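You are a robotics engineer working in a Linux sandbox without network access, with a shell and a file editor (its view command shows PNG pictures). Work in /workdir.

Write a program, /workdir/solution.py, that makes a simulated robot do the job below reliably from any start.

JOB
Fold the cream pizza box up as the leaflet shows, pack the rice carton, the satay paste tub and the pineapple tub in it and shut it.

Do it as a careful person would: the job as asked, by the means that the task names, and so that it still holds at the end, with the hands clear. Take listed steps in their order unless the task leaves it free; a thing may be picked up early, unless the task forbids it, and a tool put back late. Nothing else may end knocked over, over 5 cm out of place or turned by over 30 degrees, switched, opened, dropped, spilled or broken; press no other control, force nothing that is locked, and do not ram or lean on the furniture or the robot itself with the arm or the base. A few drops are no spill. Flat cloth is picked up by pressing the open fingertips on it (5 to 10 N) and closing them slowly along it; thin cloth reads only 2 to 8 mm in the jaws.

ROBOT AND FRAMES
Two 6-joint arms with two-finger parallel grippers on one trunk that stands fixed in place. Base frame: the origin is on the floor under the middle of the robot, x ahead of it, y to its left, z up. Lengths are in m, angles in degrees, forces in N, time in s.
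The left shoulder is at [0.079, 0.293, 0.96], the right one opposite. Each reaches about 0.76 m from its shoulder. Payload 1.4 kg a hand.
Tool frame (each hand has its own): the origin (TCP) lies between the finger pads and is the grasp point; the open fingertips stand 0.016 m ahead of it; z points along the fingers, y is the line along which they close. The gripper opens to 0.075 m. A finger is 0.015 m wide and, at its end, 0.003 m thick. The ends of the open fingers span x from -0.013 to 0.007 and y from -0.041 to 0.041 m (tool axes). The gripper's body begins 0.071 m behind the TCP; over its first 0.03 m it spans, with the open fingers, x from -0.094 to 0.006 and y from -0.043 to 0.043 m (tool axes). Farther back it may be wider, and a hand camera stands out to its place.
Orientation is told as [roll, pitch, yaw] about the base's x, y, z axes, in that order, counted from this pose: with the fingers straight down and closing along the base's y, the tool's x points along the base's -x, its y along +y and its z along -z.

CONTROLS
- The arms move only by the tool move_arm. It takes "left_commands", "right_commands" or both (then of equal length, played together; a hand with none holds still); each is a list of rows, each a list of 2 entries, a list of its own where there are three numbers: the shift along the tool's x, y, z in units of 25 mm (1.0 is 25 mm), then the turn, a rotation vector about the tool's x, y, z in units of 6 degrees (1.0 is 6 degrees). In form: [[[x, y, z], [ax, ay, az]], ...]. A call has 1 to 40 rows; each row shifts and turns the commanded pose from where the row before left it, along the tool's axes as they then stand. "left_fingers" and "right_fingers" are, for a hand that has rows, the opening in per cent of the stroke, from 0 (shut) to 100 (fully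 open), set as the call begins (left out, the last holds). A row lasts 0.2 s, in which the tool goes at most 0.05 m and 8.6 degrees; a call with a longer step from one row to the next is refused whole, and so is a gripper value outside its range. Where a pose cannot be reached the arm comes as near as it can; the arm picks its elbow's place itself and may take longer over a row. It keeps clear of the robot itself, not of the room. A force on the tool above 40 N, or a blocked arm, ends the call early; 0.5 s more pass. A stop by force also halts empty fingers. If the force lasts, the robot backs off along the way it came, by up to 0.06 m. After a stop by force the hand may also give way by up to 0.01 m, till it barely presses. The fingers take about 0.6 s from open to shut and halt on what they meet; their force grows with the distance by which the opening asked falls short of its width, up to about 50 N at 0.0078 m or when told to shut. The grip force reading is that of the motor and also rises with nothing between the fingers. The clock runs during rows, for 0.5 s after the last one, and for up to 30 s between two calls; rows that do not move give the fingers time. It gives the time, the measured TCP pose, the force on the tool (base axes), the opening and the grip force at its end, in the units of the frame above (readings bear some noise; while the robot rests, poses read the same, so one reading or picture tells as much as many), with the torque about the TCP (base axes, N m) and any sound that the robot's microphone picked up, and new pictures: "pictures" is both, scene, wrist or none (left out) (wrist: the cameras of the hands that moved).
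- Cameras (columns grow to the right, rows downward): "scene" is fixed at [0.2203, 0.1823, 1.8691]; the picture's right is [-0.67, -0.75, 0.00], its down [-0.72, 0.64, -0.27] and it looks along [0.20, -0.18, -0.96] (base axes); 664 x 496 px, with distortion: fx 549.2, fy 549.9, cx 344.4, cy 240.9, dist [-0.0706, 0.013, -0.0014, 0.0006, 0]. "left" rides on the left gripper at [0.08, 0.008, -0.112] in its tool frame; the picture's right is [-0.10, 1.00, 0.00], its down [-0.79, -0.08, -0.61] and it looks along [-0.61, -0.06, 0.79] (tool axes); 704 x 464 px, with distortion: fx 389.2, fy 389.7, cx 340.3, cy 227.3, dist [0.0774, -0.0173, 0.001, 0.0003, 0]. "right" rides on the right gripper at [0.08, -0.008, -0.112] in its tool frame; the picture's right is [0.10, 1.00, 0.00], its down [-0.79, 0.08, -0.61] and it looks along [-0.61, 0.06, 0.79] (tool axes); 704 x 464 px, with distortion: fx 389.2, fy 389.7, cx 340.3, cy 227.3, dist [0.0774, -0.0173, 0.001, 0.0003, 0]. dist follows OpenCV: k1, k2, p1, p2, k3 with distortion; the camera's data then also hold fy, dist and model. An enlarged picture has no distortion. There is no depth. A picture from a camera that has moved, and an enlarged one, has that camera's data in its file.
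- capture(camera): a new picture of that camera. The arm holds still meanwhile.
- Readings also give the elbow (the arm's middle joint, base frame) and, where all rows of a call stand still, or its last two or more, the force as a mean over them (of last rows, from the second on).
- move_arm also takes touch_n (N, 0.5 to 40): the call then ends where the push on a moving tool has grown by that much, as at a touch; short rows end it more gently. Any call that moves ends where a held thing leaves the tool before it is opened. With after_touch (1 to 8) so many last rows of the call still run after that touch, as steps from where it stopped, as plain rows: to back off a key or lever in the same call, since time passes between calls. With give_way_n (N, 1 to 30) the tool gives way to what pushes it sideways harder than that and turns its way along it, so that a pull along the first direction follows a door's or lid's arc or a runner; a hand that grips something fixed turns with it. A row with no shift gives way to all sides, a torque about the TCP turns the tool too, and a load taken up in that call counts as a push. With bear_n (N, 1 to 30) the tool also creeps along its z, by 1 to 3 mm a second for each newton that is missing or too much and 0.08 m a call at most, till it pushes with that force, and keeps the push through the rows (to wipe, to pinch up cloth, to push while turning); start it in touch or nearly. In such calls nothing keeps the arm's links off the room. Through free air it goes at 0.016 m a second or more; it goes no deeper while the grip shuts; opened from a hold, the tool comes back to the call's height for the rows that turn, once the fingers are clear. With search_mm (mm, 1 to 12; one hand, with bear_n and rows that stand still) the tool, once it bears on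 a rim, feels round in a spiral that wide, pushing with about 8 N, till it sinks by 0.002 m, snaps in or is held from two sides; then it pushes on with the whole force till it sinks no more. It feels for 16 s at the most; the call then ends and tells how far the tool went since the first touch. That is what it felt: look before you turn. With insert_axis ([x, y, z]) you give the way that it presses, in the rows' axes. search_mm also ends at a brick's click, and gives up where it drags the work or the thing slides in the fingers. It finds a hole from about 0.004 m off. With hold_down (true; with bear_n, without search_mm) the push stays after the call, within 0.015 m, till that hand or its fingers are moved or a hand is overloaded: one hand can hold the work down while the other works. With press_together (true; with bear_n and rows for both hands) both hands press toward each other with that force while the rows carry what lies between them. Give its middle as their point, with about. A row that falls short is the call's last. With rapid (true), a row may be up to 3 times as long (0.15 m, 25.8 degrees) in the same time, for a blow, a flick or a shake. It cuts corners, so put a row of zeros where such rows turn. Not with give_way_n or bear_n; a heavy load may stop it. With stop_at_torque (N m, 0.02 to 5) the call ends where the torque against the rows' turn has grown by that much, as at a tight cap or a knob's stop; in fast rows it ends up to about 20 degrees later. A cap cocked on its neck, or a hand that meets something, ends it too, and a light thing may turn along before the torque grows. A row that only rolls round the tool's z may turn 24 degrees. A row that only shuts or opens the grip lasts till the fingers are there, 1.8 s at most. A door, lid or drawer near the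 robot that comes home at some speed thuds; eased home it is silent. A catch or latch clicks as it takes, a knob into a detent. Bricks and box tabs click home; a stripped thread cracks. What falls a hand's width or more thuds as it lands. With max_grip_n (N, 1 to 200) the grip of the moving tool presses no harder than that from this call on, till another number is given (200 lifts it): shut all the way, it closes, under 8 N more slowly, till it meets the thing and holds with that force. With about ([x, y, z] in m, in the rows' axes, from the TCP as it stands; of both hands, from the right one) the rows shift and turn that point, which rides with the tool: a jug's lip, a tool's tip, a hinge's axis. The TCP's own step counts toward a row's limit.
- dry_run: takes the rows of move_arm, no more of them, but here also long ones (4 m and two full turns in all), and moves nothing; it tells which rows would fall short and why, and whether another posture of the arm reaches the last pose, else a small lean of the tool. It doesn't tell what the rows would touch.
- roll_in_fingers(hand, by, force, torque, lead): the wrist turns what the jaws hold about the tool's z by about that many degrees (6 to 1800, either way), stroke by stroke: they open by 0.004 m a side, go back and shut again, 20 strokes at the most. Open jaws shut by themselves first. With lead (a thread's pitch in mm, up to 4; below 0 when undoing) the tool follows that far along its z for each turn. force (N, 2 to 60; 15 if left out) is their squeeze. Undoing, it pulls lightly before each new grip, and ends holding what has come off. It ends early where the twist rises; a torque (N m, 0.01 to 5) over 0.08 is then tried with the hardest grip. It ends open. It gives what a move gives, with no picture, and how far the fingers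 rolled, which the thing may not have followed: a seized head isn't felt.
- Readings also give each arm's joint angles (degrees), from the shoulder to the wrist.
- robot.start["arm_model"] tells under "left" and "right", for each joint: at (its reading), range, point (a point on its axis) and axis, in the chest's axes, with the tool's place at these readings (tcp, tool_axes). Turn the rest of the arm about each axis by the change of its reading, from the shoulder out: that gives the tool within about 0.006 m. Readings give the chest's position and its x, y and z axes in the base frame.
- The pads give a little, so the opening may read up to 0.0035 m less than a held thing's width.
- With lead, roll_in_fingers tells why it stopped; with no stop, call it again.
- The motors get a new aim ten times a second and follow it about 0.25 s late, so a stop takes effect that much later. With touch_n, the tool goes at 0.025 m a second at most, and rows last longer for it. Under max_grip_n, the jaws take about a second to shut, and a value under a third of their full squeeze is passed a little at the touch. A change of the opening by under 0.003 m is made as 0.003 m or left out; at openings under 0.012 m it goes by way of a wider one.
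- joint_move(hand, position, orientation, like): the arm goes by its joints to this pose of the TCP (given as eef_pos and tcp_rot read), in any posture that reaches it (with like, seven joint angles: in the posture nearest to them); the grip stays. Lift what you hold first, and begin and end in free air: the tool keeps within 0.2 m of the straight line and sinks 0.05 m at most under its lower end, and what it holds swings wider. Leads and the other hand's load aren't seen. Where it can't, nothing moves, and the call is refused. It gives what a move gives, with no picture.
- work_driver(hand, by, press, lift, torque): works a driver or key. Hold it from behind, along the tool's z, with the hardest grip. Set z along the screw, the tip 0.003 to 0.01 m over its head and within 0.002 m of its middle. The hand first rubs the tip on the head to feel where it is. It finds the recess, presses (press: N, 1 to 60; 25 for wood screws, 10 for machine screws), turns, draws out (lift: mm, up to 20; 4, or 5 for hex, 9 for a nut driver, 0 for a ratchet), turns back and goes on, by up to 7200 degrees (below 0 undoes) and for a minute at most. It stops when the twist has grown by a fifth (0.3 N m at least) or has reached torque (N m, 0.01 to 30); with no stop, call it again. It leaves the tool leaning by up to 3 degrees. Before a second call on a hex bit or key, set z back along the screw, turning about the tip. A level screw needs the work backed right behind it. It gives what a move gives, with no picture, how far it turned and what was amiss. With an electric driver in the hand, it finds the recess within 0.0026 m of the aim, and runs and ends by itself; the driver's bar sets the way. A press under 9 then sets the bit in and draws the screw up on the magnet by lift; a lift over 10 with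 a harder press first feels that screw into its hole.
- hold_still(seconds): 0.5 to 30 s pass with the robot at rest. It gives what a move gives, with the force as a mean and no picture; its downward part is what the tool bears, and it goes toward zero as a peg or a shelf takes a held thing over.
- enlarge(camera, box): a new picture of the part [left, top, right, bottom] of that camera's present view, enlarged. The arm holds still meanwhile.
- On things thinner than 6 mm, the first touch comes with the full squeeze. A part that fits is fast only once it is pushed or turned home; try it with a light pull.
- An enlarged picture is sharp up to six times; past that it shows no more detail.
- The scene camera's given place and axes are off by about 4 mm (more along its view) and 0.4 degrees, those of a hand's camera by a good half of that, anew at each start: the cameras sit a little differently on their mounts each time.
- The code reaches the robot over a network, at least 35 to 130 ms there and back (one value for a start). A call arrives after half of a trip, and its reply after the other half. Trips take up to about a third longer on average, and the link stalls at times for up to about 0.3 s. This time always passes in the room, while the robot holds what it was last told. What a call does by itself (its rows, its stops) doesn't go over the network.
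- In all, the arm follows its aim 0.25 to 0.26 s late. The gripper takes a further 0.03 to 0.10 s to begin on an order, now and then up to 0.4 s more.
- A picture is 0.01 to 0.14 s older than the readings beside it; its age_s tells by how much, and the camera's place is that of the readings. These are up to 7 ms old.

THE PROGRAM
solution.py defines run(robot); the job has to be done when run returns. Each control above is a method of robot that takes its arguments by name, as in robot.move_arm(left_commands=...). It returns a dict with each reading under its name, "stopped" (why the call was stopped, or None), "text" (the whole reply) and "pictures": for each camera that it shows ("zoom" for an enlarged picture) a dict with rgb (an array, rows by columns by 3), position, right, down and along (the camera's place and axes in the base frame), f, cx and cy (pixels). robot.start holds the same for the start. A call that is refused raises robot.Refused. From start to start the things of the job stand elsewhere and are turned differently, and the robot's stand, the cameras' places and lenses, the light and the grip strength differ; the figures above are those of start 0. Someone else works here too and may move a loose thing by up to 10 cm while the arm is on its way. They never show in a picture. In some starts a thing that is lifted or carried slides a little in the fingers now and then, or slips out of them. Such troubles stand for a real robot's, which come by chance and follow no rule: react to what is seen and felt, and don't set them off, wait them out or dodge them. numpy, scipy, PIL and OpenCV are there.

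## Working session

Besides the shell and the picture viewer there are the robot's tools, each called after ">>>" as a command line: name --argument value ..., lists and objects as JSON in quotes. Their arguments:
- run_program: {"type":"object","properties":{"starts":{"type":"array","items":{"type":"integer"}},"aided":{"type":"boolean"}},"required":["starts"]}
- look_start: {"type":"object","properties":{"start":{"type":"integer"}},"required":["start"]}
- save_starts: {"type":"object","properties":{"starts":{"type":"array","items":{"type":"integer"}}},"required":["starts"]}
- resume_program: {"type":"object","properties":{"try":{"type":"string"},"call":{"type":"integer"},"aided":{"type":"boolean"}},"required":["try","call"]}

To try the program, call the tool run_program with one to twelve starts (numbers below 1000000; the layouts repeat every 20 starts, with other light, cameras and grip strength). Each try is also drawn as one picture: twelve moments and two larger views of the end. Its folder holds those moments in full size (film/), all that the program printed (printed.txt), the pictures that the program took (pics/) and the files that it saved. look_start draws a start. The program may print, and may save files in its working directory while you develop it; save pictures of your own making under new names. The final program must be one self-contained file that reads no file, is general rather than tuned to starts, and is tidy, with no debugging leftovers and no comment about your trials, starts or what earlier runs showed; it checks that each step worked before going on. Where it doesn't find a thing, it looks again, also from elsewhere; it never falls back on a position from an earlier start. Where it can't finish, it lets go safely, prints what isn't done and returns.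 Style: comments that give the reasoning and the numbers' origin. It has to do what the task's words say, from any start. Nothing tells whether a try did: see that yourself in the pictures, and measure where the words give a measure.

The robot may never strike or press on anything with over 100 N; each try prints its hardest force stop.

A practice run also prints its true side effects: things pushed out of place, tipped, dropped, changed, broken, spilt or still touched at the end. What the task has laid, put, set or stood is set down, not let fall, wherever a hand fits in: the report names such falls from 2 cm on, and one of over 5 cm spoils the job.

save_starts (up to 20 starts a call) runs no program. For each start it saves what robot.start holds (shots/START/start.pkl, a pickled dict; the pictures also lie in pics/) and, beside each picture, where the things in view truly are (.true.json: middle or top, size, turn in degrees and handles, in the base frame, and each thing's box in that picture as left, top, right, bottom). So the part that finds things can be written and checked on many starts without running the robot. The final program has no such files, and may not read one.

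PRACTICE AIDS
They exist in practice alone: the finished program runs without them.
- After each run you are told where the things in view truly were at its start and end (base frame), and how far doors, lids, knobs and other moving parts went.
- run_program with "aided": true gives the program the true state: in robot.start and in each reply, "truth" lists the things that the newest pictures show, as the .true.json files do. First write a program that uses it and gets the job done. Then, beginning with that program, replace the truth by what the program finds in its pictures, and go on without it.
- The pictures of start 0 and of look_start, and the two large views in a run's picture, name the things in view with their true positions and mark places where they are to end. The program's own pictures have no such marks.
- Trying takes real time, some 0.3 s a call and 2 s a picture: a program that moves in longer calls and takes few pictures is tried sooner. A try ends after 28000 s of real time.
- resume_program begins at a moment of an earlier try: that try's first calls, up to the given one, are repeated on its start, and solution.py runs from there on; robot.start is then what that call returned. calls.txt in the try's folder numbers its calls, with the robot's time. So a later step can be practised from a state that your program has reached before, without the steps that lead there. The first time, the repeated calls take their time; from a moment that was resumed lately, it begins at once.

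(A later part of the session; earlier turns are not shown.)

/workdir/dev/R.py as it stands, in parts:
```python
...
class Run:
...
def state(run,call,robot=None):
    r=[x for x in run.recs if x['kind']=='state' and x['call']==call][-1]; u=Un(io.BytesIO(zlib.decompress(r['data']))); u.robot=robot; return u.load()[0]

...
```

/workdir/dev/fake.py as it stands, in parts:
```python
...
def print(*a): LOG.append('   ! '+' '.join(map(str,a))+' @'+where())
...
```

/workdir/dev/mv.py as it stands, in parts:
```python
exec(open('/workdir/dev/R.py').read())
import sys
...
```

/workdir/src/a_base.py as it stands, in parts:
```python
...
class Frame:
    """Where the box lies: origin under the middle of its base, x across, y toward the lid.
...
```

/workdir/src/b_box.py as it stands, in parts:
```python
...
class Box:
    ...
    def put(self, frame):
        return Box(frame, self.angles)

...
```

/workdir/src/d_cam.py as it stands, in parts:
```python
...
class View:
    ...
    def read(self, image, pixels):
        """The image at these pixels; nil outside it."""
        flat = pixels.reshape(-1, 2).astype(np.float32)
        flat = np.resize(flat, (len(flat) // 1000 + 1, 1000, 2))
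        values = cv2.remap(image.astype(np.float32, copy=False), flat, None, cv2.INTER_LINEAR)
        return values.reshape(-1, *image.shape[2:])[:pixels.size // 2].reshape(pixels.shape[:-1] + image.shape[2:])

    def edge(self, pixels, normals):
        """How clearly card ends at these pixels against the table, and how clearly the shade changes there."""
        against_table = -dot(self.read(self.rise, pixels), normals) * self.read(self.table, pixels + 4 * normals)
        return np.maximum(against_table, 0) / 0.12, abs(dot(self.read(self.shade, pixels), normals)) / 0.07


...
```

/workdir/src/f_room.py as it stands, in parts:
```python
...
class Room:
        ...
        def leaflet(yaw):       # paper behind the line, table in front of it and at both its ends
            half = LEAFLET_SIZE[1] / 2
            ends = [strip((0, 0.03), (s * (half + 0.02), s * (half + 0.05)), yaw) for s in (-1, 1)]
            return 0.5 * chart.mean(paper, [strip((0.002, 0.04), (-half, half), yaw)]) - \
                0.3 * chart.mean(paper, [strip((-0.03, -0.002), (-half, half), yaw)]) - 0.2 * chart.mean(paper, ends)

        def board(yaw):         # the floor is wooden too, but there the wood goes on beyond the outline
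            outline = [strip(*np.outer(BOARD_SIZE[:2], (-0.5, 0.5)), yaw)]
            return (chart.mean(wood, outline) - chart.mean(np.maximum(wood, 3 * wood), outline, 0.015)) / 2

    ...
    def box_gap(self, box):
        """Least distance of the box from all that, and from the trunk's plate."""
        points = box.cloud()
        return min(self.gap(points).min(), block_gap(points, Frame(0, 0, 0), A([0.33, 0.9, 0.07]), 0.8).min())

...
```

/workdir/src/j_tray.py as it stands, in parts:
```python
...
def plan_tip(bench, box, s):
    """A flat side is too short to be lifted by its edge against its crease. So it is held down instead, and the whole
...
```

View /workdir/runs/103_start26/film.png

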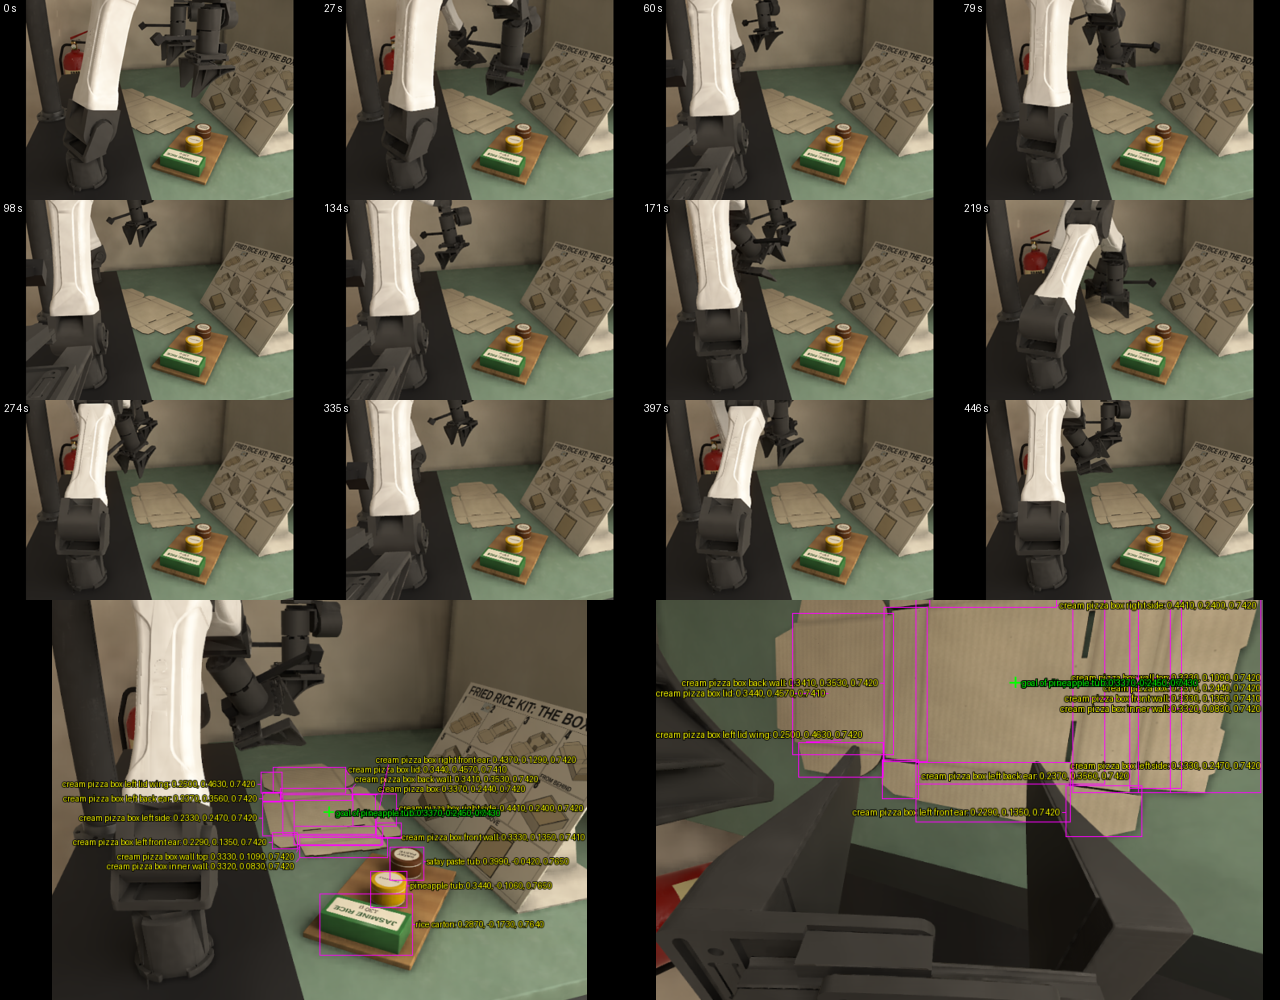

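```bash
cd /workdir && cat dev/V.py | head -20; cat dev/lay.py | head -30; cat > /tmp/p6.py <<'E'
exec(open('/workdir/dev/R.py').read())
r=Run('103_start26'); b=state(r,156)
print(b.box.frame.place,b.room.leaflet.place,b.room.edge.place,b.room.board.place)
import time
for yaw in (-11,-4,-1.5,3):
  for y in (0.19,0.215,0.24,0.265,0.29):
    row=[]
    for x in (0.31,0.32,0.33,0.34,0.35,0.36,0.37):
        bx=b.box.put(Frame(x,y,yaw)); g=b.room.box_gap(bx)
        if g<0.003: row.append('   -   '); continue
        try: c=plan_tip(b,bx,1)[0].cost; row.append(f'{c:4.1f}/{g*1000:2.0f}')
        except NoWay: row.append(f'  no/{g*1000:2.0f}')
    print(yaw,y,*row)
E
time python3 /tmp/p6.py
```

```text
import pickle,glob,time,sys,os,json
os.environ['OMP_NUM_THREADS']='1'
for _f in sorted(glob.glob('/workdir/src/[a-y]_*.py')): exec(compile(open(_f).read(),_f,'exec'))
np.set_printoptions(precision=3,suppress=True,linewidth=220)
def mont(ims,cols,w,name='/workdir/v/g.png'):
    ims=[cv2.resize(i,(w,int(w*ims[0].shape[0]/ims[0].shape[1])),interpolation=cv2.INTER_AREA) for i in ims]
    while len(ims)%cols: ims.append(ims[0]*0)
    cv2.imwrite(name,np.vstack([np.hstack(ims[k:k+cols]) for k in range(0,len(ims),cols)])[...,::-1])
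LAY={0:(.303,(.697,.247),(.762,-.175)),1:(.17,(.615,.24),(.675,-.175)),2:(.16,(.53,.21),(.575,-.206)),3:(.244,(.628,.378),(.612,-.05)),4:(.19,(.59,.28),(.531,-.131)),5:(.297,(.69,.181),(.8,-.22)),6:(.19,(.51,.26),(.516,-.175)),7:(.26,(.737,.372),(.628,-.037)),8:(.256,(.666,.287),(.644,-.137)),9:(.2,(.56,.35),(.497,-.066)),10:(.17,(.553,.325),(.544,-.097)),11:(.215,(.725,.172),(.628,-.237)),12:(.247,(.728,.194),(.678,-.228)),13:(.303,(.731,.21),(.74,-.21)),14:(.2,(.625,.21),(.61,-.206)),15:(.315,(.8,.144),(.697,-.262)),16:(.16,(.572,.397),(.556,-.034)),17:(.25,(.753,.153),(.637,-.253)),18:(.284,(.744,.319),(.697,-.106)),19:(.17,(.65,.153),(.55,-.253))}
def truth0(s):
    T={}
    for c in ('scene','left','right'):
        t=json.load(open(f'/workdir/shots/{s}/pics/000_{c}.true.json')); t=t['things'] if isinstance(t,dict) else t
        for x in t: T[x['name']]=x
    return T
BOARD={0:(.489,-.174,-34),1:(.375,-.138,-127),2:(.364,-.222,89),3:(.455,-.117,86),4:(.323,-.188,-75),5:(.488,-.268,-66),6:(.344,-.106,139),7:(.428,-.134,-138),8:(.421,-.142,156),9:(.296,-.184,132),10:(.404,-.243,-145),11:(.379,-.275,95),12:(.52,-.186,157),13:(.476,-.233,-151),14:(.454,-.256,-99),15:(.487,-.256,-117),16:(.305,-.115,20),17:(.482,-.232,-133),18:(.576,-.072,-14),19:(.293,-.165,79)}
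BLANK={0:(.525,.201,5),1:(.347,.187,35),2:(.286,.045,-3),3:(.443,.187,-1),4:(.346,.159,-24),5:(.455,.017,31),6:(.266,.206,28),7:(.481,.209,27),8:(.403,.192,30),9:(.286,.176,-17),10:(.329,.076,18),11:(.484,.032,5),12:(.405,.131,32),13:(.555,.2,17),14:(.385,.036,-4),15:(.535,.075,31),16:(.326,.243,6),17:(.419,.192,-14),18:(.477,.255,19),19:(.381,.211,-9)}
[ 0.329  0.244 -1.5    0.   ] [0.506 0.031 3.    0.   ] [0.127 0.322 3.    0.   ] [  0.34   -0.107 141.      0.   ]
-11 0.19    -       -       -       -       -       -       -   
-11 0.215    -       -       -       -       -       -       -   
-11 0.24   no/ 9    -       -       -       -       -       -   
-11 0.265   no/ 8    -       -       -       -       -       -   
-11 0.29   no/ 6    -       -       -       -       -       -   
-4 0.19    -       -       -       -       -       -       -   
-4 0.215    -       -       -       -       -       -       -   
-4 0.24   no/17   no/18   no/18   no/ 9    -       -       -   
-4 0.265   no/36   no/27   no/17   no/ 8    -       -       -   
-4 0.29   no/35   no/25   no/16   no/ 7    -       -       -   
-1.5 0.19    -       -       -       -       -       -       -   
-1.5 0.215    -       -       -       -       -       -       -   
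-1.5 0.24   no/19   no/20   no/20   no/20  9.0/10    -       -   
-1.5 0.265   no/44   no/37   no/28   no/19  9.1/ 9    -       -   
-1.5 0.29   no/45   no/36   no/27   no/17 12.5/ 8    -       -   
3 0.19    -       -       -       -       -       -       -   
3 0.215    -       -       -       -       -       -       -   
3 0.24   no/23   no/23   no/22  9.7/22  7.3/18  9.7/ 9    -   
3 0.265   no/48   no/45   no/36  9.9/26  7.5/17   no/ 8    -   
3 0.29   no/53   no/44   no/35 10.0/25  7.6/16   no/ 6    -   
real	0m15.593s
user	0m14.214s
sys	0m1.315s
```

```bash
cd /workdir && cat dev/fake.py | cut -c1-260; sed -n 1,40p src/a_base.py; cat src/c_arm.py
```

```text
# offline harness: perfect kinematics, looks return the expected angles
exec(open('/workdir/dev/V.py').read()); exec(open('/workdir/dev/lay.py').read())
import inspect,traceback
class Fake:
    class Refused(Exception): pass
    def __init__(s,n):
        s.start=pickle.load(open(f'/workdir/shots/{n}/start.pkl','rb')); s.r=dict(s.start); s.t=0; s.calls=0; s.pics=0; s.worst=1; s.notes=[]
        s.pose={h:(A(s.r[h+'_eef_pos']),Rotation.from_euler('xyz',s.r[h+'_tcp_rot'],degrees=True).as_matrix()@DOWN) for h in SIDE}
    def rep(s,dt):
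        s.t+=dt+.1; s.calls+=1; s.r=dict(s.r,t=s.t,text='',stopped=None)
        for h,(p,R) in s.pose.items():
            s.r[h+'_eef_pos']=p; s.r[h+'_tcp_rot']=Rotation.from_matrix(R@DOWN).as_euler('xyz',degrees=True)
        return s.r
    def move_arm(s,**k):
        n=0; P={}
        for h in SIDE:
            rows=k.get(h+'_commands'); P[h]=[s.pose[h]]
            if rows:
                n=len(rows); assert 0<n<=40
                for a,b in rows:
                    assert norm(A(a))*.025<=.05 and norm(A(b))*6<=8.6,(a,b)
                    p,R=s.pose[h]; s.pose[h]=(p+R@A(a)*.025,R@turn(A(b)*6)); P[h].append(s.pose[h])
                if h+'_fingers' in k: s.r[h+'_finger_gap']=k[h+'_fingers']*STROKE/100
        C={}
        for h in SIDE:
            q,m=ik(Foot(SIDE[h]),A([p for p,R in P[h]]),A([R for p,R in P[h]])); C[h]=Posture(Foot(SIDE[h]),q).capsules(s.r[h+'_finger_gap'])
            if m.min()<-1.8: s.notes.append(f'{where()} {h} margin {m.min():.1f}')
            if body_gap(C[h]).min()<-.002: s.notes.append(f'{where()} {h} trunk {body_gap(C[h]).min():.3f}')
        g=arms_gap(C['left'],C['right']).min()
        if g<0: s.notes.append(f'{where()} arms {g:.3f}')
        return s.rep(.2*n+.5)
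    def joint_move(s,hand,position,orientation,like): return s.rep(1)
    def hold_still(s,seconds): return s.rep(seconds)
def where(): return '/'.join(f.function for f in inspect.stack()[::-1] if '/src/' in f.filename and f.function not in ('<lambda>','insist','bend_to','_play','move'))
class Dummy: pass
def take(self,arm=None,of=None):
    v=Dummy(); self.rig.robot.pics+=1; self.rig.robot.t+=.1
    v.camera=carried(self.mounts[arm],(np.zeros(3),np.eye(3)),arm.read_pose()) if arm else self.scene
    return v
Bench.take=take
def calibrate(self,count,rough):
    rim=np.vstack([self.box.at(name, flat[~crease]) for name, (flat, _, crease) in EDGES.items()])
    for arm in self.arms:
        self.rest(arm.other); self.tour(arm,rim,count)
Bench.calibrate=calibrate
def find_blank(self): self.box=Box(Frame(*BLANK[self.n]))
Bench.find_blank=find_blank
def set_room(room,n):
    e,a,b=LAY[n]; a,b=A(a),A(b); d=a-b; T=truth0(n)
    room.edge=Frame(e,0,0); room.leaflet=Frame(*(a+b)/2,np.degrees(np.arctan2(-d[0],d[1]))); room.board=Frame(*BOARD[n])
    for it,y in zip(room.items,(1,-1,0)):
        t=T.get(it.name)
        if t: it.frame=Frame(*t['centre'][:2],t['yaw'])
        else: it.frame=None
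    known=[(it,y) for it,y in zip(room.items,(1,-1,0)) if it.frame and y]
    sg=np.sign(room.board.local(known[0][0].frame.origin)[1])*known[0][1] if known else 1
    for it,y in zip(room.items,(1,-1,0)):
        if not it.frame: it.frame=Frame(*room.board.at(0,86*y*sg,0)[:2],BOARD[n][2])
def find_room(self,views): set_room(self.room,self.n)
Bench.find_room=find_room
Bench.spot=lambda self,item,*a: True
agreement=lambda *a: 1
def track(self,views,box,doubts):
    for s in '+-':
        if any('wing'+s in d for d in doubts):
            fr=[f for f in inspect.stack() if f.function=='fold_wing'][0].frame.f_locals; box=box.bent({'back':30,'wing'+s:88 if abs(fr['way'].aims[-1].R[:,2]@box.placed('lid')[0][:,0])>.3 else 57}); LOG.append(f'   wing{s} -> {box["wing"+s]} cost {fr["way"].c
    return box
Bench.track=track
Bench.confirm=lambda self,*a,**k: None
_grip=Arm.grip
def grip(self,opening,*a,**k):
    g=_grip(self,opening,*a,**k); f=inspect.stack()[1]
    if opening==0:
        g={'take_tray':.01,'pinch_card':.002,'pack':.05,'seat_inner_wall':.009}.get(f.function,g); self.rig.robot.r[self.name+'_finger_gap']=g
        if f.function=='seat_inner_wall': self.rig.clicks+=2
    return g
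Arm.grip=grip
Arm.settle=lambda self,*a,**k: self.move(self.aim)
def lead(self,aims,*a,**k):
    for aim in aims: self.move(aim,step=.02); self.rig.robot.t+=.8
    return 0
if not os.environ.get('LEAD'): Arm.lead=lead
_read=Arm.read
Arm.read=lambda self,what: np.zeros(3) if what=='ft_force' else _read(self,what)
VERB=int(os.environ.get('VERB',0))
def timed(name):
    f=globals()[name]
    def g(bench,*a,**k):
        t=time.process_time(); t0=bench.rig.robot.t
        try: return f(bench,*a,**k)
        finally:
            if VERB or name in ('slide','carry','fetch'): LOG.append(f'{name} {(bench.box.frame.place*[1000,1000,1,1]).round().astype(int).tolist()}')
    globals()[name]=g
for nm in 'slide tip_blank raise_side fold_ear rock_tray curl_front lock_front take_tray raise_lid fold_wing fold_flap carry fetch pack shut'.split(): timed(nm)
_print=print
def print(*a): LOG.append('   ! '+' '.join(map(str,a))+' @'+where())
def trial(n,first=0):
    global LOG,B; LOG=[]; r=Fake(n); B=b=Bench(r); b.n=n; t=time.process_time(); res='ok'
    try:
        for st in STAGES:
            t1=time.process_time(); st(b); LOG.append(f'  {st.__name__} t={r.t:.0f} cpu={time.process_time()-t1:.0f}')
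    except Exception as e:
        res=f'FAIL {st.__name__} {type(e).__name__} {e}'
        if not isinstance(e,(Setback,GiveUp)) or VERB: LOG.append(traceback.format_exc()[-350:])
    _print(f'== {n} {res} sim {r.t:.0f} cpu {time.process_time()-t:.0f} calls {r.calls} pics {r.pics}'); _print(';'.join(x.strip() for x in LOG+['   # '+x for x in r.notes[:8]]),flush=True)
if __name__=='__main__' and len(sys.argv)>1:
    for n in sys.argv[1:]: trial(int(n))
"""Folds the pizza box, packs the rice kit in it and shuts it.

The order is the leaflet's: sides, ears, front wall, inner wall, back wall and lid, wings and flap; then the three
things go in and the lid comes down. Folded card springs back, so each crease is bent well past its angle while
the other hand holds the box. Before each step the box is measured with the cameras, and the step is repeated
if the pictures afterwards show that it fell short.

Units: the base frame is in m; places on the box (its "flat" and "box" frames) are in mm; angles are in degrees.
"""
import re
from contextlib import contextmanager, suppress
from itertools import chain, islice

import cv2
import numpy as np
from scipy.optimize import least_squares
from scipy.sparse.csgraph import dijkstra
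from scipy.spatial import ConvexHull, cKDTree
from scipy.spatial.transform import Rotation

A = np.array
X, Y, UP = np.eye(3)
TABLE = 0.74                # height of the table top, m


class Setback(Exception):
    """A step did not go as meant; it may be tried again after a new look."""


class LostHold(Setback):
    """What the fingers held has left them."""


class OutOfReach(Setback):
    """An arm has not got to where it was sent, though it has touched nothing."""


class Blocked(Setback):
    """A call has ended with an arm so far from its command that the robot has taken the push off."""


# ---------------------------------------------------------------------------------------------------- the arms

STROKE = 0.075              # the gripper's full opening, m
YIELD = 0.0006              # m/N by which a loaded fingertip trails even its reading, as the hand's camera shows
NO_FORCE = np.zeros(3)

# An arm's errors: of each joint's zero (degrees) and its sag (degrees per N m), see bend(); of the camera's mount (mm,
# degrees); of its foot, see Foot. Their means and spreads are those of many calibrations.
ERROR_MEAN = np.r_[[0] * 6, 0, 0.15, 0.05, 0.48, 0.7, 0, [0] * 6, 0, 0, 0, 0, -0.9]
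ERROR_SPREAD = np.r_[0.5, 0.35, 0.4, 2.8, 1.6, 2.8, 0.01, 0.05, 0.1, 0.15, 0.2, 0.01, 1.6, 1.6, 2.5, 0.2, 0.15, 0.15,
                     13, 3.5, 2, 0.3, 0.35]


def slack(push):
    """How far (m) a command may lie from an arm that pushes so hard (N) before the arm counts as blocked."""
    return 0.055 + 0.004 * push


class Aim:
    """A true pose of the tool, and the force with which its point tip is to push there."""

    def __init__(self, p, R, force=NO_FORCE, tip=TIP):
        self.p, self.R, self.force, self.tip = p, R, force, tip

    @classmethod
    def at(cls, point, R, force=NO_FORCE, tip=TIP):
        """The pose that puts tip at this point."""
        return cls(point - apply(R, tip), R, force, tip)

    @property
    def point(self):
        return self.p + apply(self.R, self.tip)

    def off(self, shift=0.0, force=NO_FORCE):
        """The same posture, shifted, with another force (none if left out)."""
        return Aim(self.p + shift, self.R, force, self.tip)

    def back(self, distance):
        """Drawn back along the fingers."""
        return self.off(-self.R[..., 2] * distance)


def bend(q, foot, errors):
    """True minus read joint angles: a zero error for each joint, and a sag in step with the hand's weight on it."""
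    return errors[:6] + errors[6:12] * Posture(foot, q).torques(-10 * UP, A([-0.044, 0, -0.1]))


def line(start, end, step, swing=8.3):
    """Poses from start (left out) to end, at most step and swing apart."""
    (p, R), (q, Q) = start, end
    w = turned(R, Q)
    n = int(max(norm(q - p) / step, norm(w) / swing)) + 1
    return [(p + (q - p) * k / n, R @ turn(w * k / n)) for k in range(1, n + 1)]


class Arm:
    """One arm, led in true coordinates. It has no force sensor, but its joints are springs of known stiffness, so a
    push is made by commanding a pose beyond the contact."""

    def __init__(self, rig, name):
        self.rig, self.name, self.side = rig, name, SIDE[name]
        self.told = Foot(self.side)
        self.errors, self.foot = ERROR_MEAN, Foot(self.side, ERROR_MEAN[18:])
        self.trim = np.zeros(6)         # what the joints' friction asks for at present
        self.command, self.in_step = self.read_pose(), False
        self.aim, self.busy = Aim(*self.command), False     # busy: it holds something and has to stay
        self.used, self.shunned = [], []    # postures in which it has begun this try of a step, and failed tries

    @property
    def other(self):
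        return self.rig.right if self is self.rig.left else self.rig.left

    def read(self, what):
        return np.asarray(self.rig.reply[f'{self.name}_{what}'])

    def read_pose(self):
        return self.read('eef_pos'), Rotation.from_euler('xyz', self.read('tcp_rot'), degrees=True).as_matrix() @ DOWN

    def joints(self):
        """The true joint angles."""
        q = ik(self.told, *self.read_pose())[0]
        return q + bend(q, self.told, self.errors)

    def now(self):
        posture = Posture(self.foot, self.joints())
        return Aim(posture.p, posture.R, tip=self.aim.tip)

    def bodies(self):
        """Capsules of the arm as it truly stands, and as it is commanded, which is what move_arm keeps clear of."""
        postures = Posture(self.foot, self.joints()), Posture(self.told, ik(self.told, *self.command)[0])
        return A([posture.capsules(self.read('finger_gap')) for posture in postures])

    def as_read(self, q):
        return q - bend(q, self.told, self.errors)

    def order(self, aim):
        """The pose to command for an aim."""
        q = ik(self.foot, aim.p, aim.R)[0]
        q = self.as_read(q) + self.trim + Posture(self.foot, q).pull(aim.force, aim.tip)
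        posture = Posture(self.told, np.clip(q, Q_MIN - 1.5, Q_MAX + 1.5))
        return posture.p, posture.R

    def move(self, *aims, opening=None, step=0.03, rest=0, **options):
        self.rig.move({self: aims}, {} if opening is None else {self: opening}, step, rest, **options)

    def push(self, aim, **options):
        """A move against card. Card that yields between the fingers is told as a lost hold, and card that resists a
        soft posture as a blockage. Neither is a mishap here, but both take the push off the other hand."""
        through = False
        for attempt in range(6):
            try:
                if attempt and self.other.busy:
                    self.other.move(self.other.aim, step=0.02)
                if not through:
                    self.move(aim, **options)
                return
            except LostHold:
                pass
            except Blocked:     # told only when the rows are through
                self.trim, through = self.trim / 2, True

    def grip(self, opening, aim=None, rest=3, **options):
        """Sets the fingers and returns the opening reached."""
        self.push(aim or self.aim, opening=opening, step=0.01, rest=rest, **options)
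        return float(self.read('finger_gap'))

    def settle(self, rounds=2, within=0.0008):
        """In free air: takes out what friction has left between the aim and the arm."""
        for _ in range(rounds):
            now = self.now()
            if norm(now.point - self.aim.point) < within and norm(turned(now.R, self.aim.R)) < 0.7:
                break
            self.trim = np.clip(self.trim + 0.8 * (ik(self.foot, self.aim.p, self.aim.R)[0] - self.joints()), -2, 2)
            self.move(self.aim)

    def catch_up(self, most):
        """Advances the next command by what the tip lacks to its aim, but only to a push of most (N). Returns what
        it lacks."""
        aim = self.aim
        q = ik(self.foot, aim.p, aim.R)[0]
        posture = Posture(self.foot, q)
        pull, J = posture.pull(aim.force, aim.tip), posture.torques(np.eye(3), aim.tip)
        beyond = pull + self.trim + 0.7 * (q - self.joints())
        push = norm(np.linalg.solve(J / STIFFNESS @ J.T, J @ np.radians(beyond)))
        self.trim = beyond / max(1, push / max(most, norm(aim.force) + 3)) - pull
        return norm(self.now().point - aim.point)

    def lead(self, aims, within=0.003, tries=3, most=14.0, stuck=1.0):
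        """Through aims against a resistance that is only roughly known, till the tip stays more than stuck behind."""
        resting = self.trim
        for aim in aims:
            aim = aim.off(aim.force * YIELD, aim.force)
            for _ in range(tries):
                while norm(self.order(aim)[0] - self.read('eef_pos')) > slack(most) - 0.01 and norm(self.trim) > 0.5:
                    self.trim = 0.9 * self.trim
                self.push(aim, step=0.02)
                if self.catch_up(most) < within:
                    break
            if (aim.point - self.now().point) @ aim.force > stuck * norm(aim.force):
                break
        self.trim = resting

    def get_in_step(self):
        """Rows are relative, so the commanded pose has to be known exactly; joint_move sets it outright."""
        self.command = p, R = self.read_pose()
        q = np.insert(ik(self.told, p, R)[0], 2, 0)
        rot = Rotation.from_matrix(R @ DOWN).as_euler('xyz', degrees=True)
        with suppress(self.rig.robot.Refused):      # too near the robot's body: it is tried again on the next way
            self.rig.reply = self.rig.robot.joint_move(hand=self.name, position=p.tolist(), orientation=rot.tolist(),
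                                                       like=q.tolist())
            self.in_step = True


class Rig:
    """The robot: both arms, the last reply and what the microphone has heard."""

    def __init__(self, robot):
        self.robot, self.reply, self.clicks = robot, robot.start, 0
        self.left, self.right = self.arms = Arm(self, 'left'), Arm(self, 'right')

    def move(self, ways, openings, step=0.03, rest=0, **options):
        """Leads one arm or both through their aims, and lets rest more rows pass there."""
        poses = {}
        for arm, aims in ways.items():
            poses[arm] = [arm.command]
            for aim in aims:
                poses[arm] += line(poses[arm][-1], arm.order(aim), step)
            arm.aim = aims[-1]
        for arm, opening in openings.items():
            options[arm.name + '_fingers'] = float(np.clip(opening / STROKE * 100, 0, 100))
        count = max(len(p) for p in poses.values()) - 1 + rest
        for first in range(0, count, 40):
            self._play({arm: (p + p[-1:] * count)[first + 1:min(first + 40, count) + 1] for arm, p in poses.items()},
                       options)

    def _play(self, poses, options):
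        rows = {arm.name + '_commands': [[((q - p) @ R / 0.025).tolist(), (turned(R, Q) / 6).tolist()]
                                         for (p, R), (q, Q) in zip([arm.command] + way, way)]
                for arm, way in poses.items()}
        try:
            self.reply = self.robot.move_arm(**rows, **options)
        except self.robot.Refused as refusal:
            raise Setback(str(refusal)) from refusal
        text, stopped = self.reply['text'], self.reply['stopped']
        self.clicks += sum(row.count('click') for row in text.splitlines() if row.startswith('heard'))
        short = re.search(r'\(row (\d+):.*short by ([\d.]+) m and ([\d.]+) degrees', text)
        for arm, way in poses.items():      # a row that falls short is the call's last
            arm.command = way[int(short[1]) - 1 if short else -1]
            arm.in_step &= not short
        if stopped:     # a stop takes the push off both arms
            for arm in self.arms:
                arm.command, arm.in_step = arm.read_pose(), False
            raise (LostHold if 'left the tool' in stopped else Blocked if 'blocked' in stopped else Setback)(stopped)
        if short and (int(short[1]) < len(way) or float(short[2]) > 0.008 or float(short[3]) > 4):
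            raise OutOfReach('an arm fell short of its way')

    def wait(self, seconds):
        self.reply = self.robot.hold_still(seconds=seconds)
```

```bash
cd /workdir && for s in 22 27; do grep -B6 -A3 "fell short" runs/103_start$s/log.txt | cut -c1-260; done; grep -h "held thing left" runs/10[123]_start*/log.txt | cut -c1-130; grep -h " ~ " runs/10[123]_start*/log.txt | grep -v "held thing\|heard" | cut -c1-200 | sed 's/^\[[0-9 ]*\] *//' | awk '{print $2,$3,$4,$5,$6,$7,$8,$9,$10,$11,$12,$13,$14,$15,$16,$17}' | sort | uniq -c | sort -rn | head -30
```

```text
[151 313]   true [0.375 0.066 1.126 0.   ] B2 s+17 | err -0.5 0.6 0.3 -0.0  cpu 0.4
[173 355]   true [0.375 0.066 1.292 0.   ] B2 s-15 s+25 | err -0.5 0.4 0.1 -0.2  cpu 0.7
[173 355] raise_side 1 mem 266
[176 360]   true [0.375 0.066 1.292 0.   ] B2 s-15 s+25 | err 0.2 -0.7 0.1 0.0  cpu 0.4
[226 414]    ~ fold_tray/raise_side/push/play stopped in row 12 (right hand): the arm was blocked (hand on something outside); the commanded pose is now the measured one []
[229 421]    ~ fold_tray/raise_side/held_down/play None ['left hand out of reach, approached as far as the arm can: row 7 (row 7: the arm would meet the other arm; short by 0.007 m and 0.0 degrees)']
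[229 421] !! folding the side+: an arm fell short of its way
[229 421] back_off mem 266
[230 422]    ~ fold_tray/back_off/play None ['left hand out of reach, approached as far as the arm can: row 1 (row 1: the arm would meet the other arm; short by 0.005 m and 1.0 degrees)']
[245 442]   true [ 0.365  0.067 -3.068  0.   ] B2 L-2 s-15 s+82 | err 0.1 -0.9 0.4 -0.1  cpu 0.7
[151 293] tip_blank -1 mem 256
[154 296]   true [ 0.426  0.214 -1.18   0.   ] s+17 | err 0.5 0.5 -0.1 0.1  cpu 0.4
[175 338]   true [ 0.425  0.213 -1.646  0.   ] s-14 s+24 | err 0.9 -0.2 0.4 -0.0  cpu 0.8
[175 338] raise_side 1 mem 259
[178 342]   true [ 0.425  0.213 -1.35   0.   ] s-14 s+24 | err 2.6 -0.4 0.1 -0.2  cpu 0.4
[223 388]    ~ fold_tray/raise_side/push/play None ['left hand out of reach, approached as far as the arm can: row 3 (row 3: the arm would meet the other arm; short by 0.006 m and 1.0 degrees)']
[223 388] !! folding the side+: an arm fell short of its way
[223 388] back_off mem 259
[238 420]   true [0.423 0.214 0.354 0.   ] s-14 s+83 | err 0.2 0.1 0.3 -0.2  cpu 0.7
[238 420] raise_side -1 mem 259
[811 1243]    ~ fill/pack/play stopped in row 4 (right hand): the held thing left the tool; the commanded pose is now the measured
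[811 1243] !! packing the satay paste tub: stopped in row 4 (right hand): the held thing left the tool; the commanded pose is now 
[573 867]    ~ fold_tray/lock_front/grip/push/play stopped in row 1 (right hand): the held thing left the tool; the commanded pose
[577 872]    ~ fold_tray/lock_front/grip/push/play stopped in row 1 (right hand): the held thing left the tool; the commanded pose
[630 906]    ~ fold_tray/lock_front/grip/push/play stopped in row 1 (right hand): the held thing left the tool; the commanded pose
[533 806]    ~ fold_tray/lock_front/seat_inner_wall/grip/push/play stopped in row 3 (right hand): the held thing left the tool; th
[543 803]    ~ fold_tray/lock_front/grip/push/play stopped in row 1 (right hand): the held thing left the tool; the commanded pose
[567 828]    ~ fold_tray/lock_front/lead/push/play stopped in row 1 (right hand): the held thing left the tool; the commanded pose
[630 916]    ~ fold_tray/lock_front/seat_inner_wall/grip/push/play stopped in row 4 (right hand): the held thing left the tool; th
[620 942]    ~ fold_tray/lock_front/grip/push/play stopped in row 1 (right hand): the held thing left the tool; the commanded pose
[573 788]    ~ fold_tray/lock_front/seat_inner_wall/grip/push/play stopped in row 4 (right hand): the held thing left the tool; th
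[775 1130]    ~ fill/pack/carry_over/go/play stopped in row 5 (right hand): the held thing left the tool; the commanded pose is no
[775 1130] !! packing the satay paste tub: stopped in row 5 (right hand): the held thing left the tool; the commanded pose is now 
      4 fold_tray/raise_side/push/play stopped in row 15 (right hand): the arm was blocked (hand on something outside); the
      3 fold_tray/lock_front/seat_inner_wall/grip/push/play stopped in row 2 (right hand): the force on the tool passed its limit at
      2 fold_tray/raise_side/push/play stopped in row 14 (right hand): the arm was blocked (hand on something outside); the
      2 fold_tray/raise_side/push/play stopped in row 13 (right hand): the arm was blocked (hand on something outside); the
      1 lay_out/step/bring/slide/approach/go/play None ["left hand out of reach, approached as far as the arm can: row 7
      1 lay_out/step/bring/slide/approach/go/play None ["left hand out of reach, approached as far as the arm can: row 13
      1 fold_tray/raise_side/push/play stopped in row 16 (right hand): the arm was blocked (hand on something outside); the
      1 fold_tray/raise_side/push/play stopped in row 12 (right hand): the arm was blocked (hand on something outside); the
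      1 fold_tray/raise_side/push/play stopped in row 12 (left hand): the arm was blocked (hand on something outside); the
      1 fold_tray/raise_side/push/play None ['left hand out of reach, approached as far as the arm can: row 3
      1 fold_tray/raise_side/push/play None ['left hand out of reach, approached as far as the arm can: row 2
      1 fold_tray/raise_side/held_down/play None ['left hand out of reach, approached as far as the arm can: row 7
      1 fold_tray/fold_ear/approach/go/play None ["right hand out of reach, approached as far as the arm can: row 19
      1 fold_tray/fold_ear/approach/go/play None ["left hand out of reach, approached as far as the arm can: row 7
      1 fold_tray/fold_ear/approach/go/play None ["left hand out of reach, approached as far as the arm can: row 11
      1 fold_tray/back_off/play None ['left hand out of reach, approached as far as the arm can: row 1
      1 fold_lid/fold_wing/look/views_of/glance/visit/go/play None ['left hand out of reach, approached as far as the arm can: row 3
      1 fold_lid/fold_wing/look/views_of/glance/visit/go/play None ['left hand out of reach, approached as far as the arm can: row 2
      1 fold_lid/back_off/play None ['left hand out of reach, approached as far as the arm can: row 6
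      1 fold_lid/back_off/play None ['left hand out of reach, approached as far as the arm can: row 3
      1 fill/back_off/play None ['left hand out of reach, approached as far as the arm can: row 6
```

```bash
cd /workdir && cat src/g_route.py; cat dev/ed.py
```

```text
# ------------------------------------------------------------------------------------------ ways through the air

ROOMY = 0.03                # m kept from everything on a fast move: the arm trails and sags by a centimetre or two
PACE = A([6, 6, 7, 7.5, 7.5, 7.5])      # about how far each joint turns in a row, degrees
NO_LOAD = np.zeros((0, 3))


class Space:
    """What one arm has to keep clear of, with its fingers at this opening and these points (tool frame) in them."""

    def __init__(self, arm, room, card, opening, load=NO_LOAD):
        self.arm, self.room, self.opening, self.load = arm, room, opening, load
        self.other = arm.other.bodies()
        self.card = cKDTree(card)

    def measure(self, q):
        """At each posture, the clearance from the room, the other arm and the robot's body (which move_arm guards
        itself, so that half of the margin will do), and the beads that stand for the arm."""
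        posture = Posture(self.arm.foot, q)
        capsules = posture.capsules(self.opening)
        points = np.concatenate([beads(capsules), posture.p[:, None] + self.load @ np.swapaxes(posture.R, 1, 2)], 1)
        gap = np.min([self.room.gap(points), points[..., 2] - TABLE - CARD / 1000,
                      self.card.query(points, distance_upper_bound=0.1)[0]], 0)
        gap = (gap - np.r_[BEAD_RADIUS, np.zeros(len(self.load))]).min(1)
        told = Posture(self.arm.told, self.arm.as_read(q)).capsules(self.opening)
        other = arms_gap(np.stack([capsules, told], 1), self.other).min(1)
        sound = abs(ik(self.arm.foot, posture.p, posture.R)[0] - q).max(1) < 1      # not folded back over the shoulder
        return np.c_[gap, other, np.where(sound, 2 * body_gap(told), -1)], points

    def standoff(self, aim, opening):
        """For a hand close to the card: a pose above or behind it where its fingers may change from this opening to
        the way's and where the way may begin or end. None if it is clear as it is."""
        z = aim.R[:, 2]
        distances = np.arange(0, 0.09, 0.01)
        p = aim.p + A([UP, -z, unit(UP - z)])[:, None] * col(distances)
        card = self.card.data[norm(self.card.data - aim.p) < 0.25]
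        gaps = A([hand_gap(p, aim.R, gap, card) for gap in np.linspace(opening, self.opening, 3)])
        q, margin = ik(self.arm.foot, p, aim.R + 0 * col(p))
        others = self.measure(q.reshape(-1, 6))[0][:, 1:].min(1).reshape(margin.shape)
        free = np.all([v >= min(v[0, 0], most) - 0.002 for v, most in ((gaps[0], 0.008), (others, 0.015))], 0)
        worth = np.minimum(gaps.min(0), ROOMY) - 0.1 * distances - ~np.logical_and.accumulate(free & (margin > 1), 1)
        best = np.unravel_index(worth.argmax(), worth.shape)
        return Aim(p[best], aim.R) if best[1] else None

    def route(self, start, goal, rng):
        """Corners of the quickest clear way in joint space, or None. Near its ends it may be as tight as they are."""
        ends = A([start, goal])
        end_gaps, end_points = self.measure(ends)

        def clear(q):
            gaps, points = self.measure(q)
            away = norm(points[:, None] - end_points).max(-1)
            return (gaps > np.minimum((end_gaps - 0.003 + 0.15 * col(away)).min(1), ROOMY)).all(1)

        at = Posture(self.arm.foot, ends)
        near = [at.p + UP * up - at.R[..., 2] * back for up, back in ((0.05, 0), (0.11, 0), (0, 0.06), (0.05, 0.06))]
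        near, margin = ik(self.arm.foot, np.vstack(near), np.tile(at.R, (4, 1, 1)))
        spread = rng.normal(size=(150, 6)) * [25, 20, 25, 25, 20, 30] * rng.random((150, 1)) * 1.5
        loose = np.clip(start + (goal - start) * rng.random((150, 1)) + [0, -8, -4, 8, 0, 0] + spread,
                        Q_MIN + 5, Q_MAX - 5)
        loose = loose[Posture(self.arm.foot, loose).R[:, 2, 2] < (-0.7 if len(self.load) else -0.2)]
        nodes = np.vstack([near[margin > 0], loose])
        nodes = np.vstack([ends, nodes[clear(nodes)][:45]])
        cost, checked = (abs(nodes[:, None] - nodes) / PACE).max(-1) + 1.5, set()
        for _ in range(250):
            total, before = dijkstra(cost, indices=1, return_predecessors=True)
            if np.isinf(total[0]):
                break
            path = [0]
            while path[-1] != 1:
                path.append(before[path[-1]])
            for i, j in zip(path, path[1:]):
                if (i, j) not in checked and not clear(np.linspace(nodes[i], nodes[j], int(cost[i, j] * 2.5))).all():
                    cost[i, j] = cost[j, i] = np.inf
                    break
                checked.add((i, j))
            else:
                return nodes[path]
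        return None


def paced(foot, corners):
    """Aims along these corners, each a little less than a row's limit (50 mm, 8.6 degrees) from the last."""
    aims = []
    for a, b in zip(corners, corners[1:]):
        fine = Posture(foot, np.linspace(a, b, 60))
        swing = np.degrees(Rotation.from_matrix(np.swapaxes(fine.R[:-1], 1, 2) @ fine.R[1:]).magnitude())
        rows = np.r_[0, np.maximum(norm(np.diff(fine.p, axis=0)) / 0.044, swing / 7.8).cumsum()]
        share = np.interp(np.linspace(0, rows[-1], int(rows[-1]) + 2)[1:], rows, np.linspace(0, 1, 60))
        taken = Posture(foot, a + (b - a) * col(share))
        aims += map(Aim, taken.p, taken.R)
    return aims


WORKPLACE = Frame(0.39, 0.08, 0)       # about where the work is done


def rest_postures(foot, eye):
    """High and out to the arm's own side; first those that leave the scene camera a free view of the work."""
    swings = np.arange(30, 111, 10) * foot.side
    p, R = foot.shoulder + 0.22 * heading(swings) + 0.03 * UP, turn(UP, swings) @ turn(Y, -15) @ DOWN
    q = ik(foot, p, R)[0]
    a, b = np.moveaxis(Posture(foot, q).capsules(STROKE)[:, None], -2, 0)
    hidden = (segment_gap(a, b, Box(WORKPLACE).cloud()[::40, None], eye) < CAPSULE_RADIUS + 0.02).any(-1)
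    return q[np.argsort(hidden.mean(1).round(1), kind='stable')]
def sub(f,*pairs):
    import glob
    p=glob.glob(f'/workdir/src/{f}*.py')[0] if '/' not in f else f; s=open(p).read()
    for a,b in zip(pairs[::2],pairs[1::2]):
        assert s.count(a)>=1,('missing',a[:70]); s=s.replace(a,b)
    open(p,'w').write(s)
def span(f,a,b,new):
    import glob
    p=glob.glob(f'/workdir/src/{f}*.py')[0] if '/' not in f else f; s=open(p).read(); i=s.index(a); j=s.index(b,i+1) if b else len(s)
    open(p,'w').write(s[:i]+new+s[j:])
```

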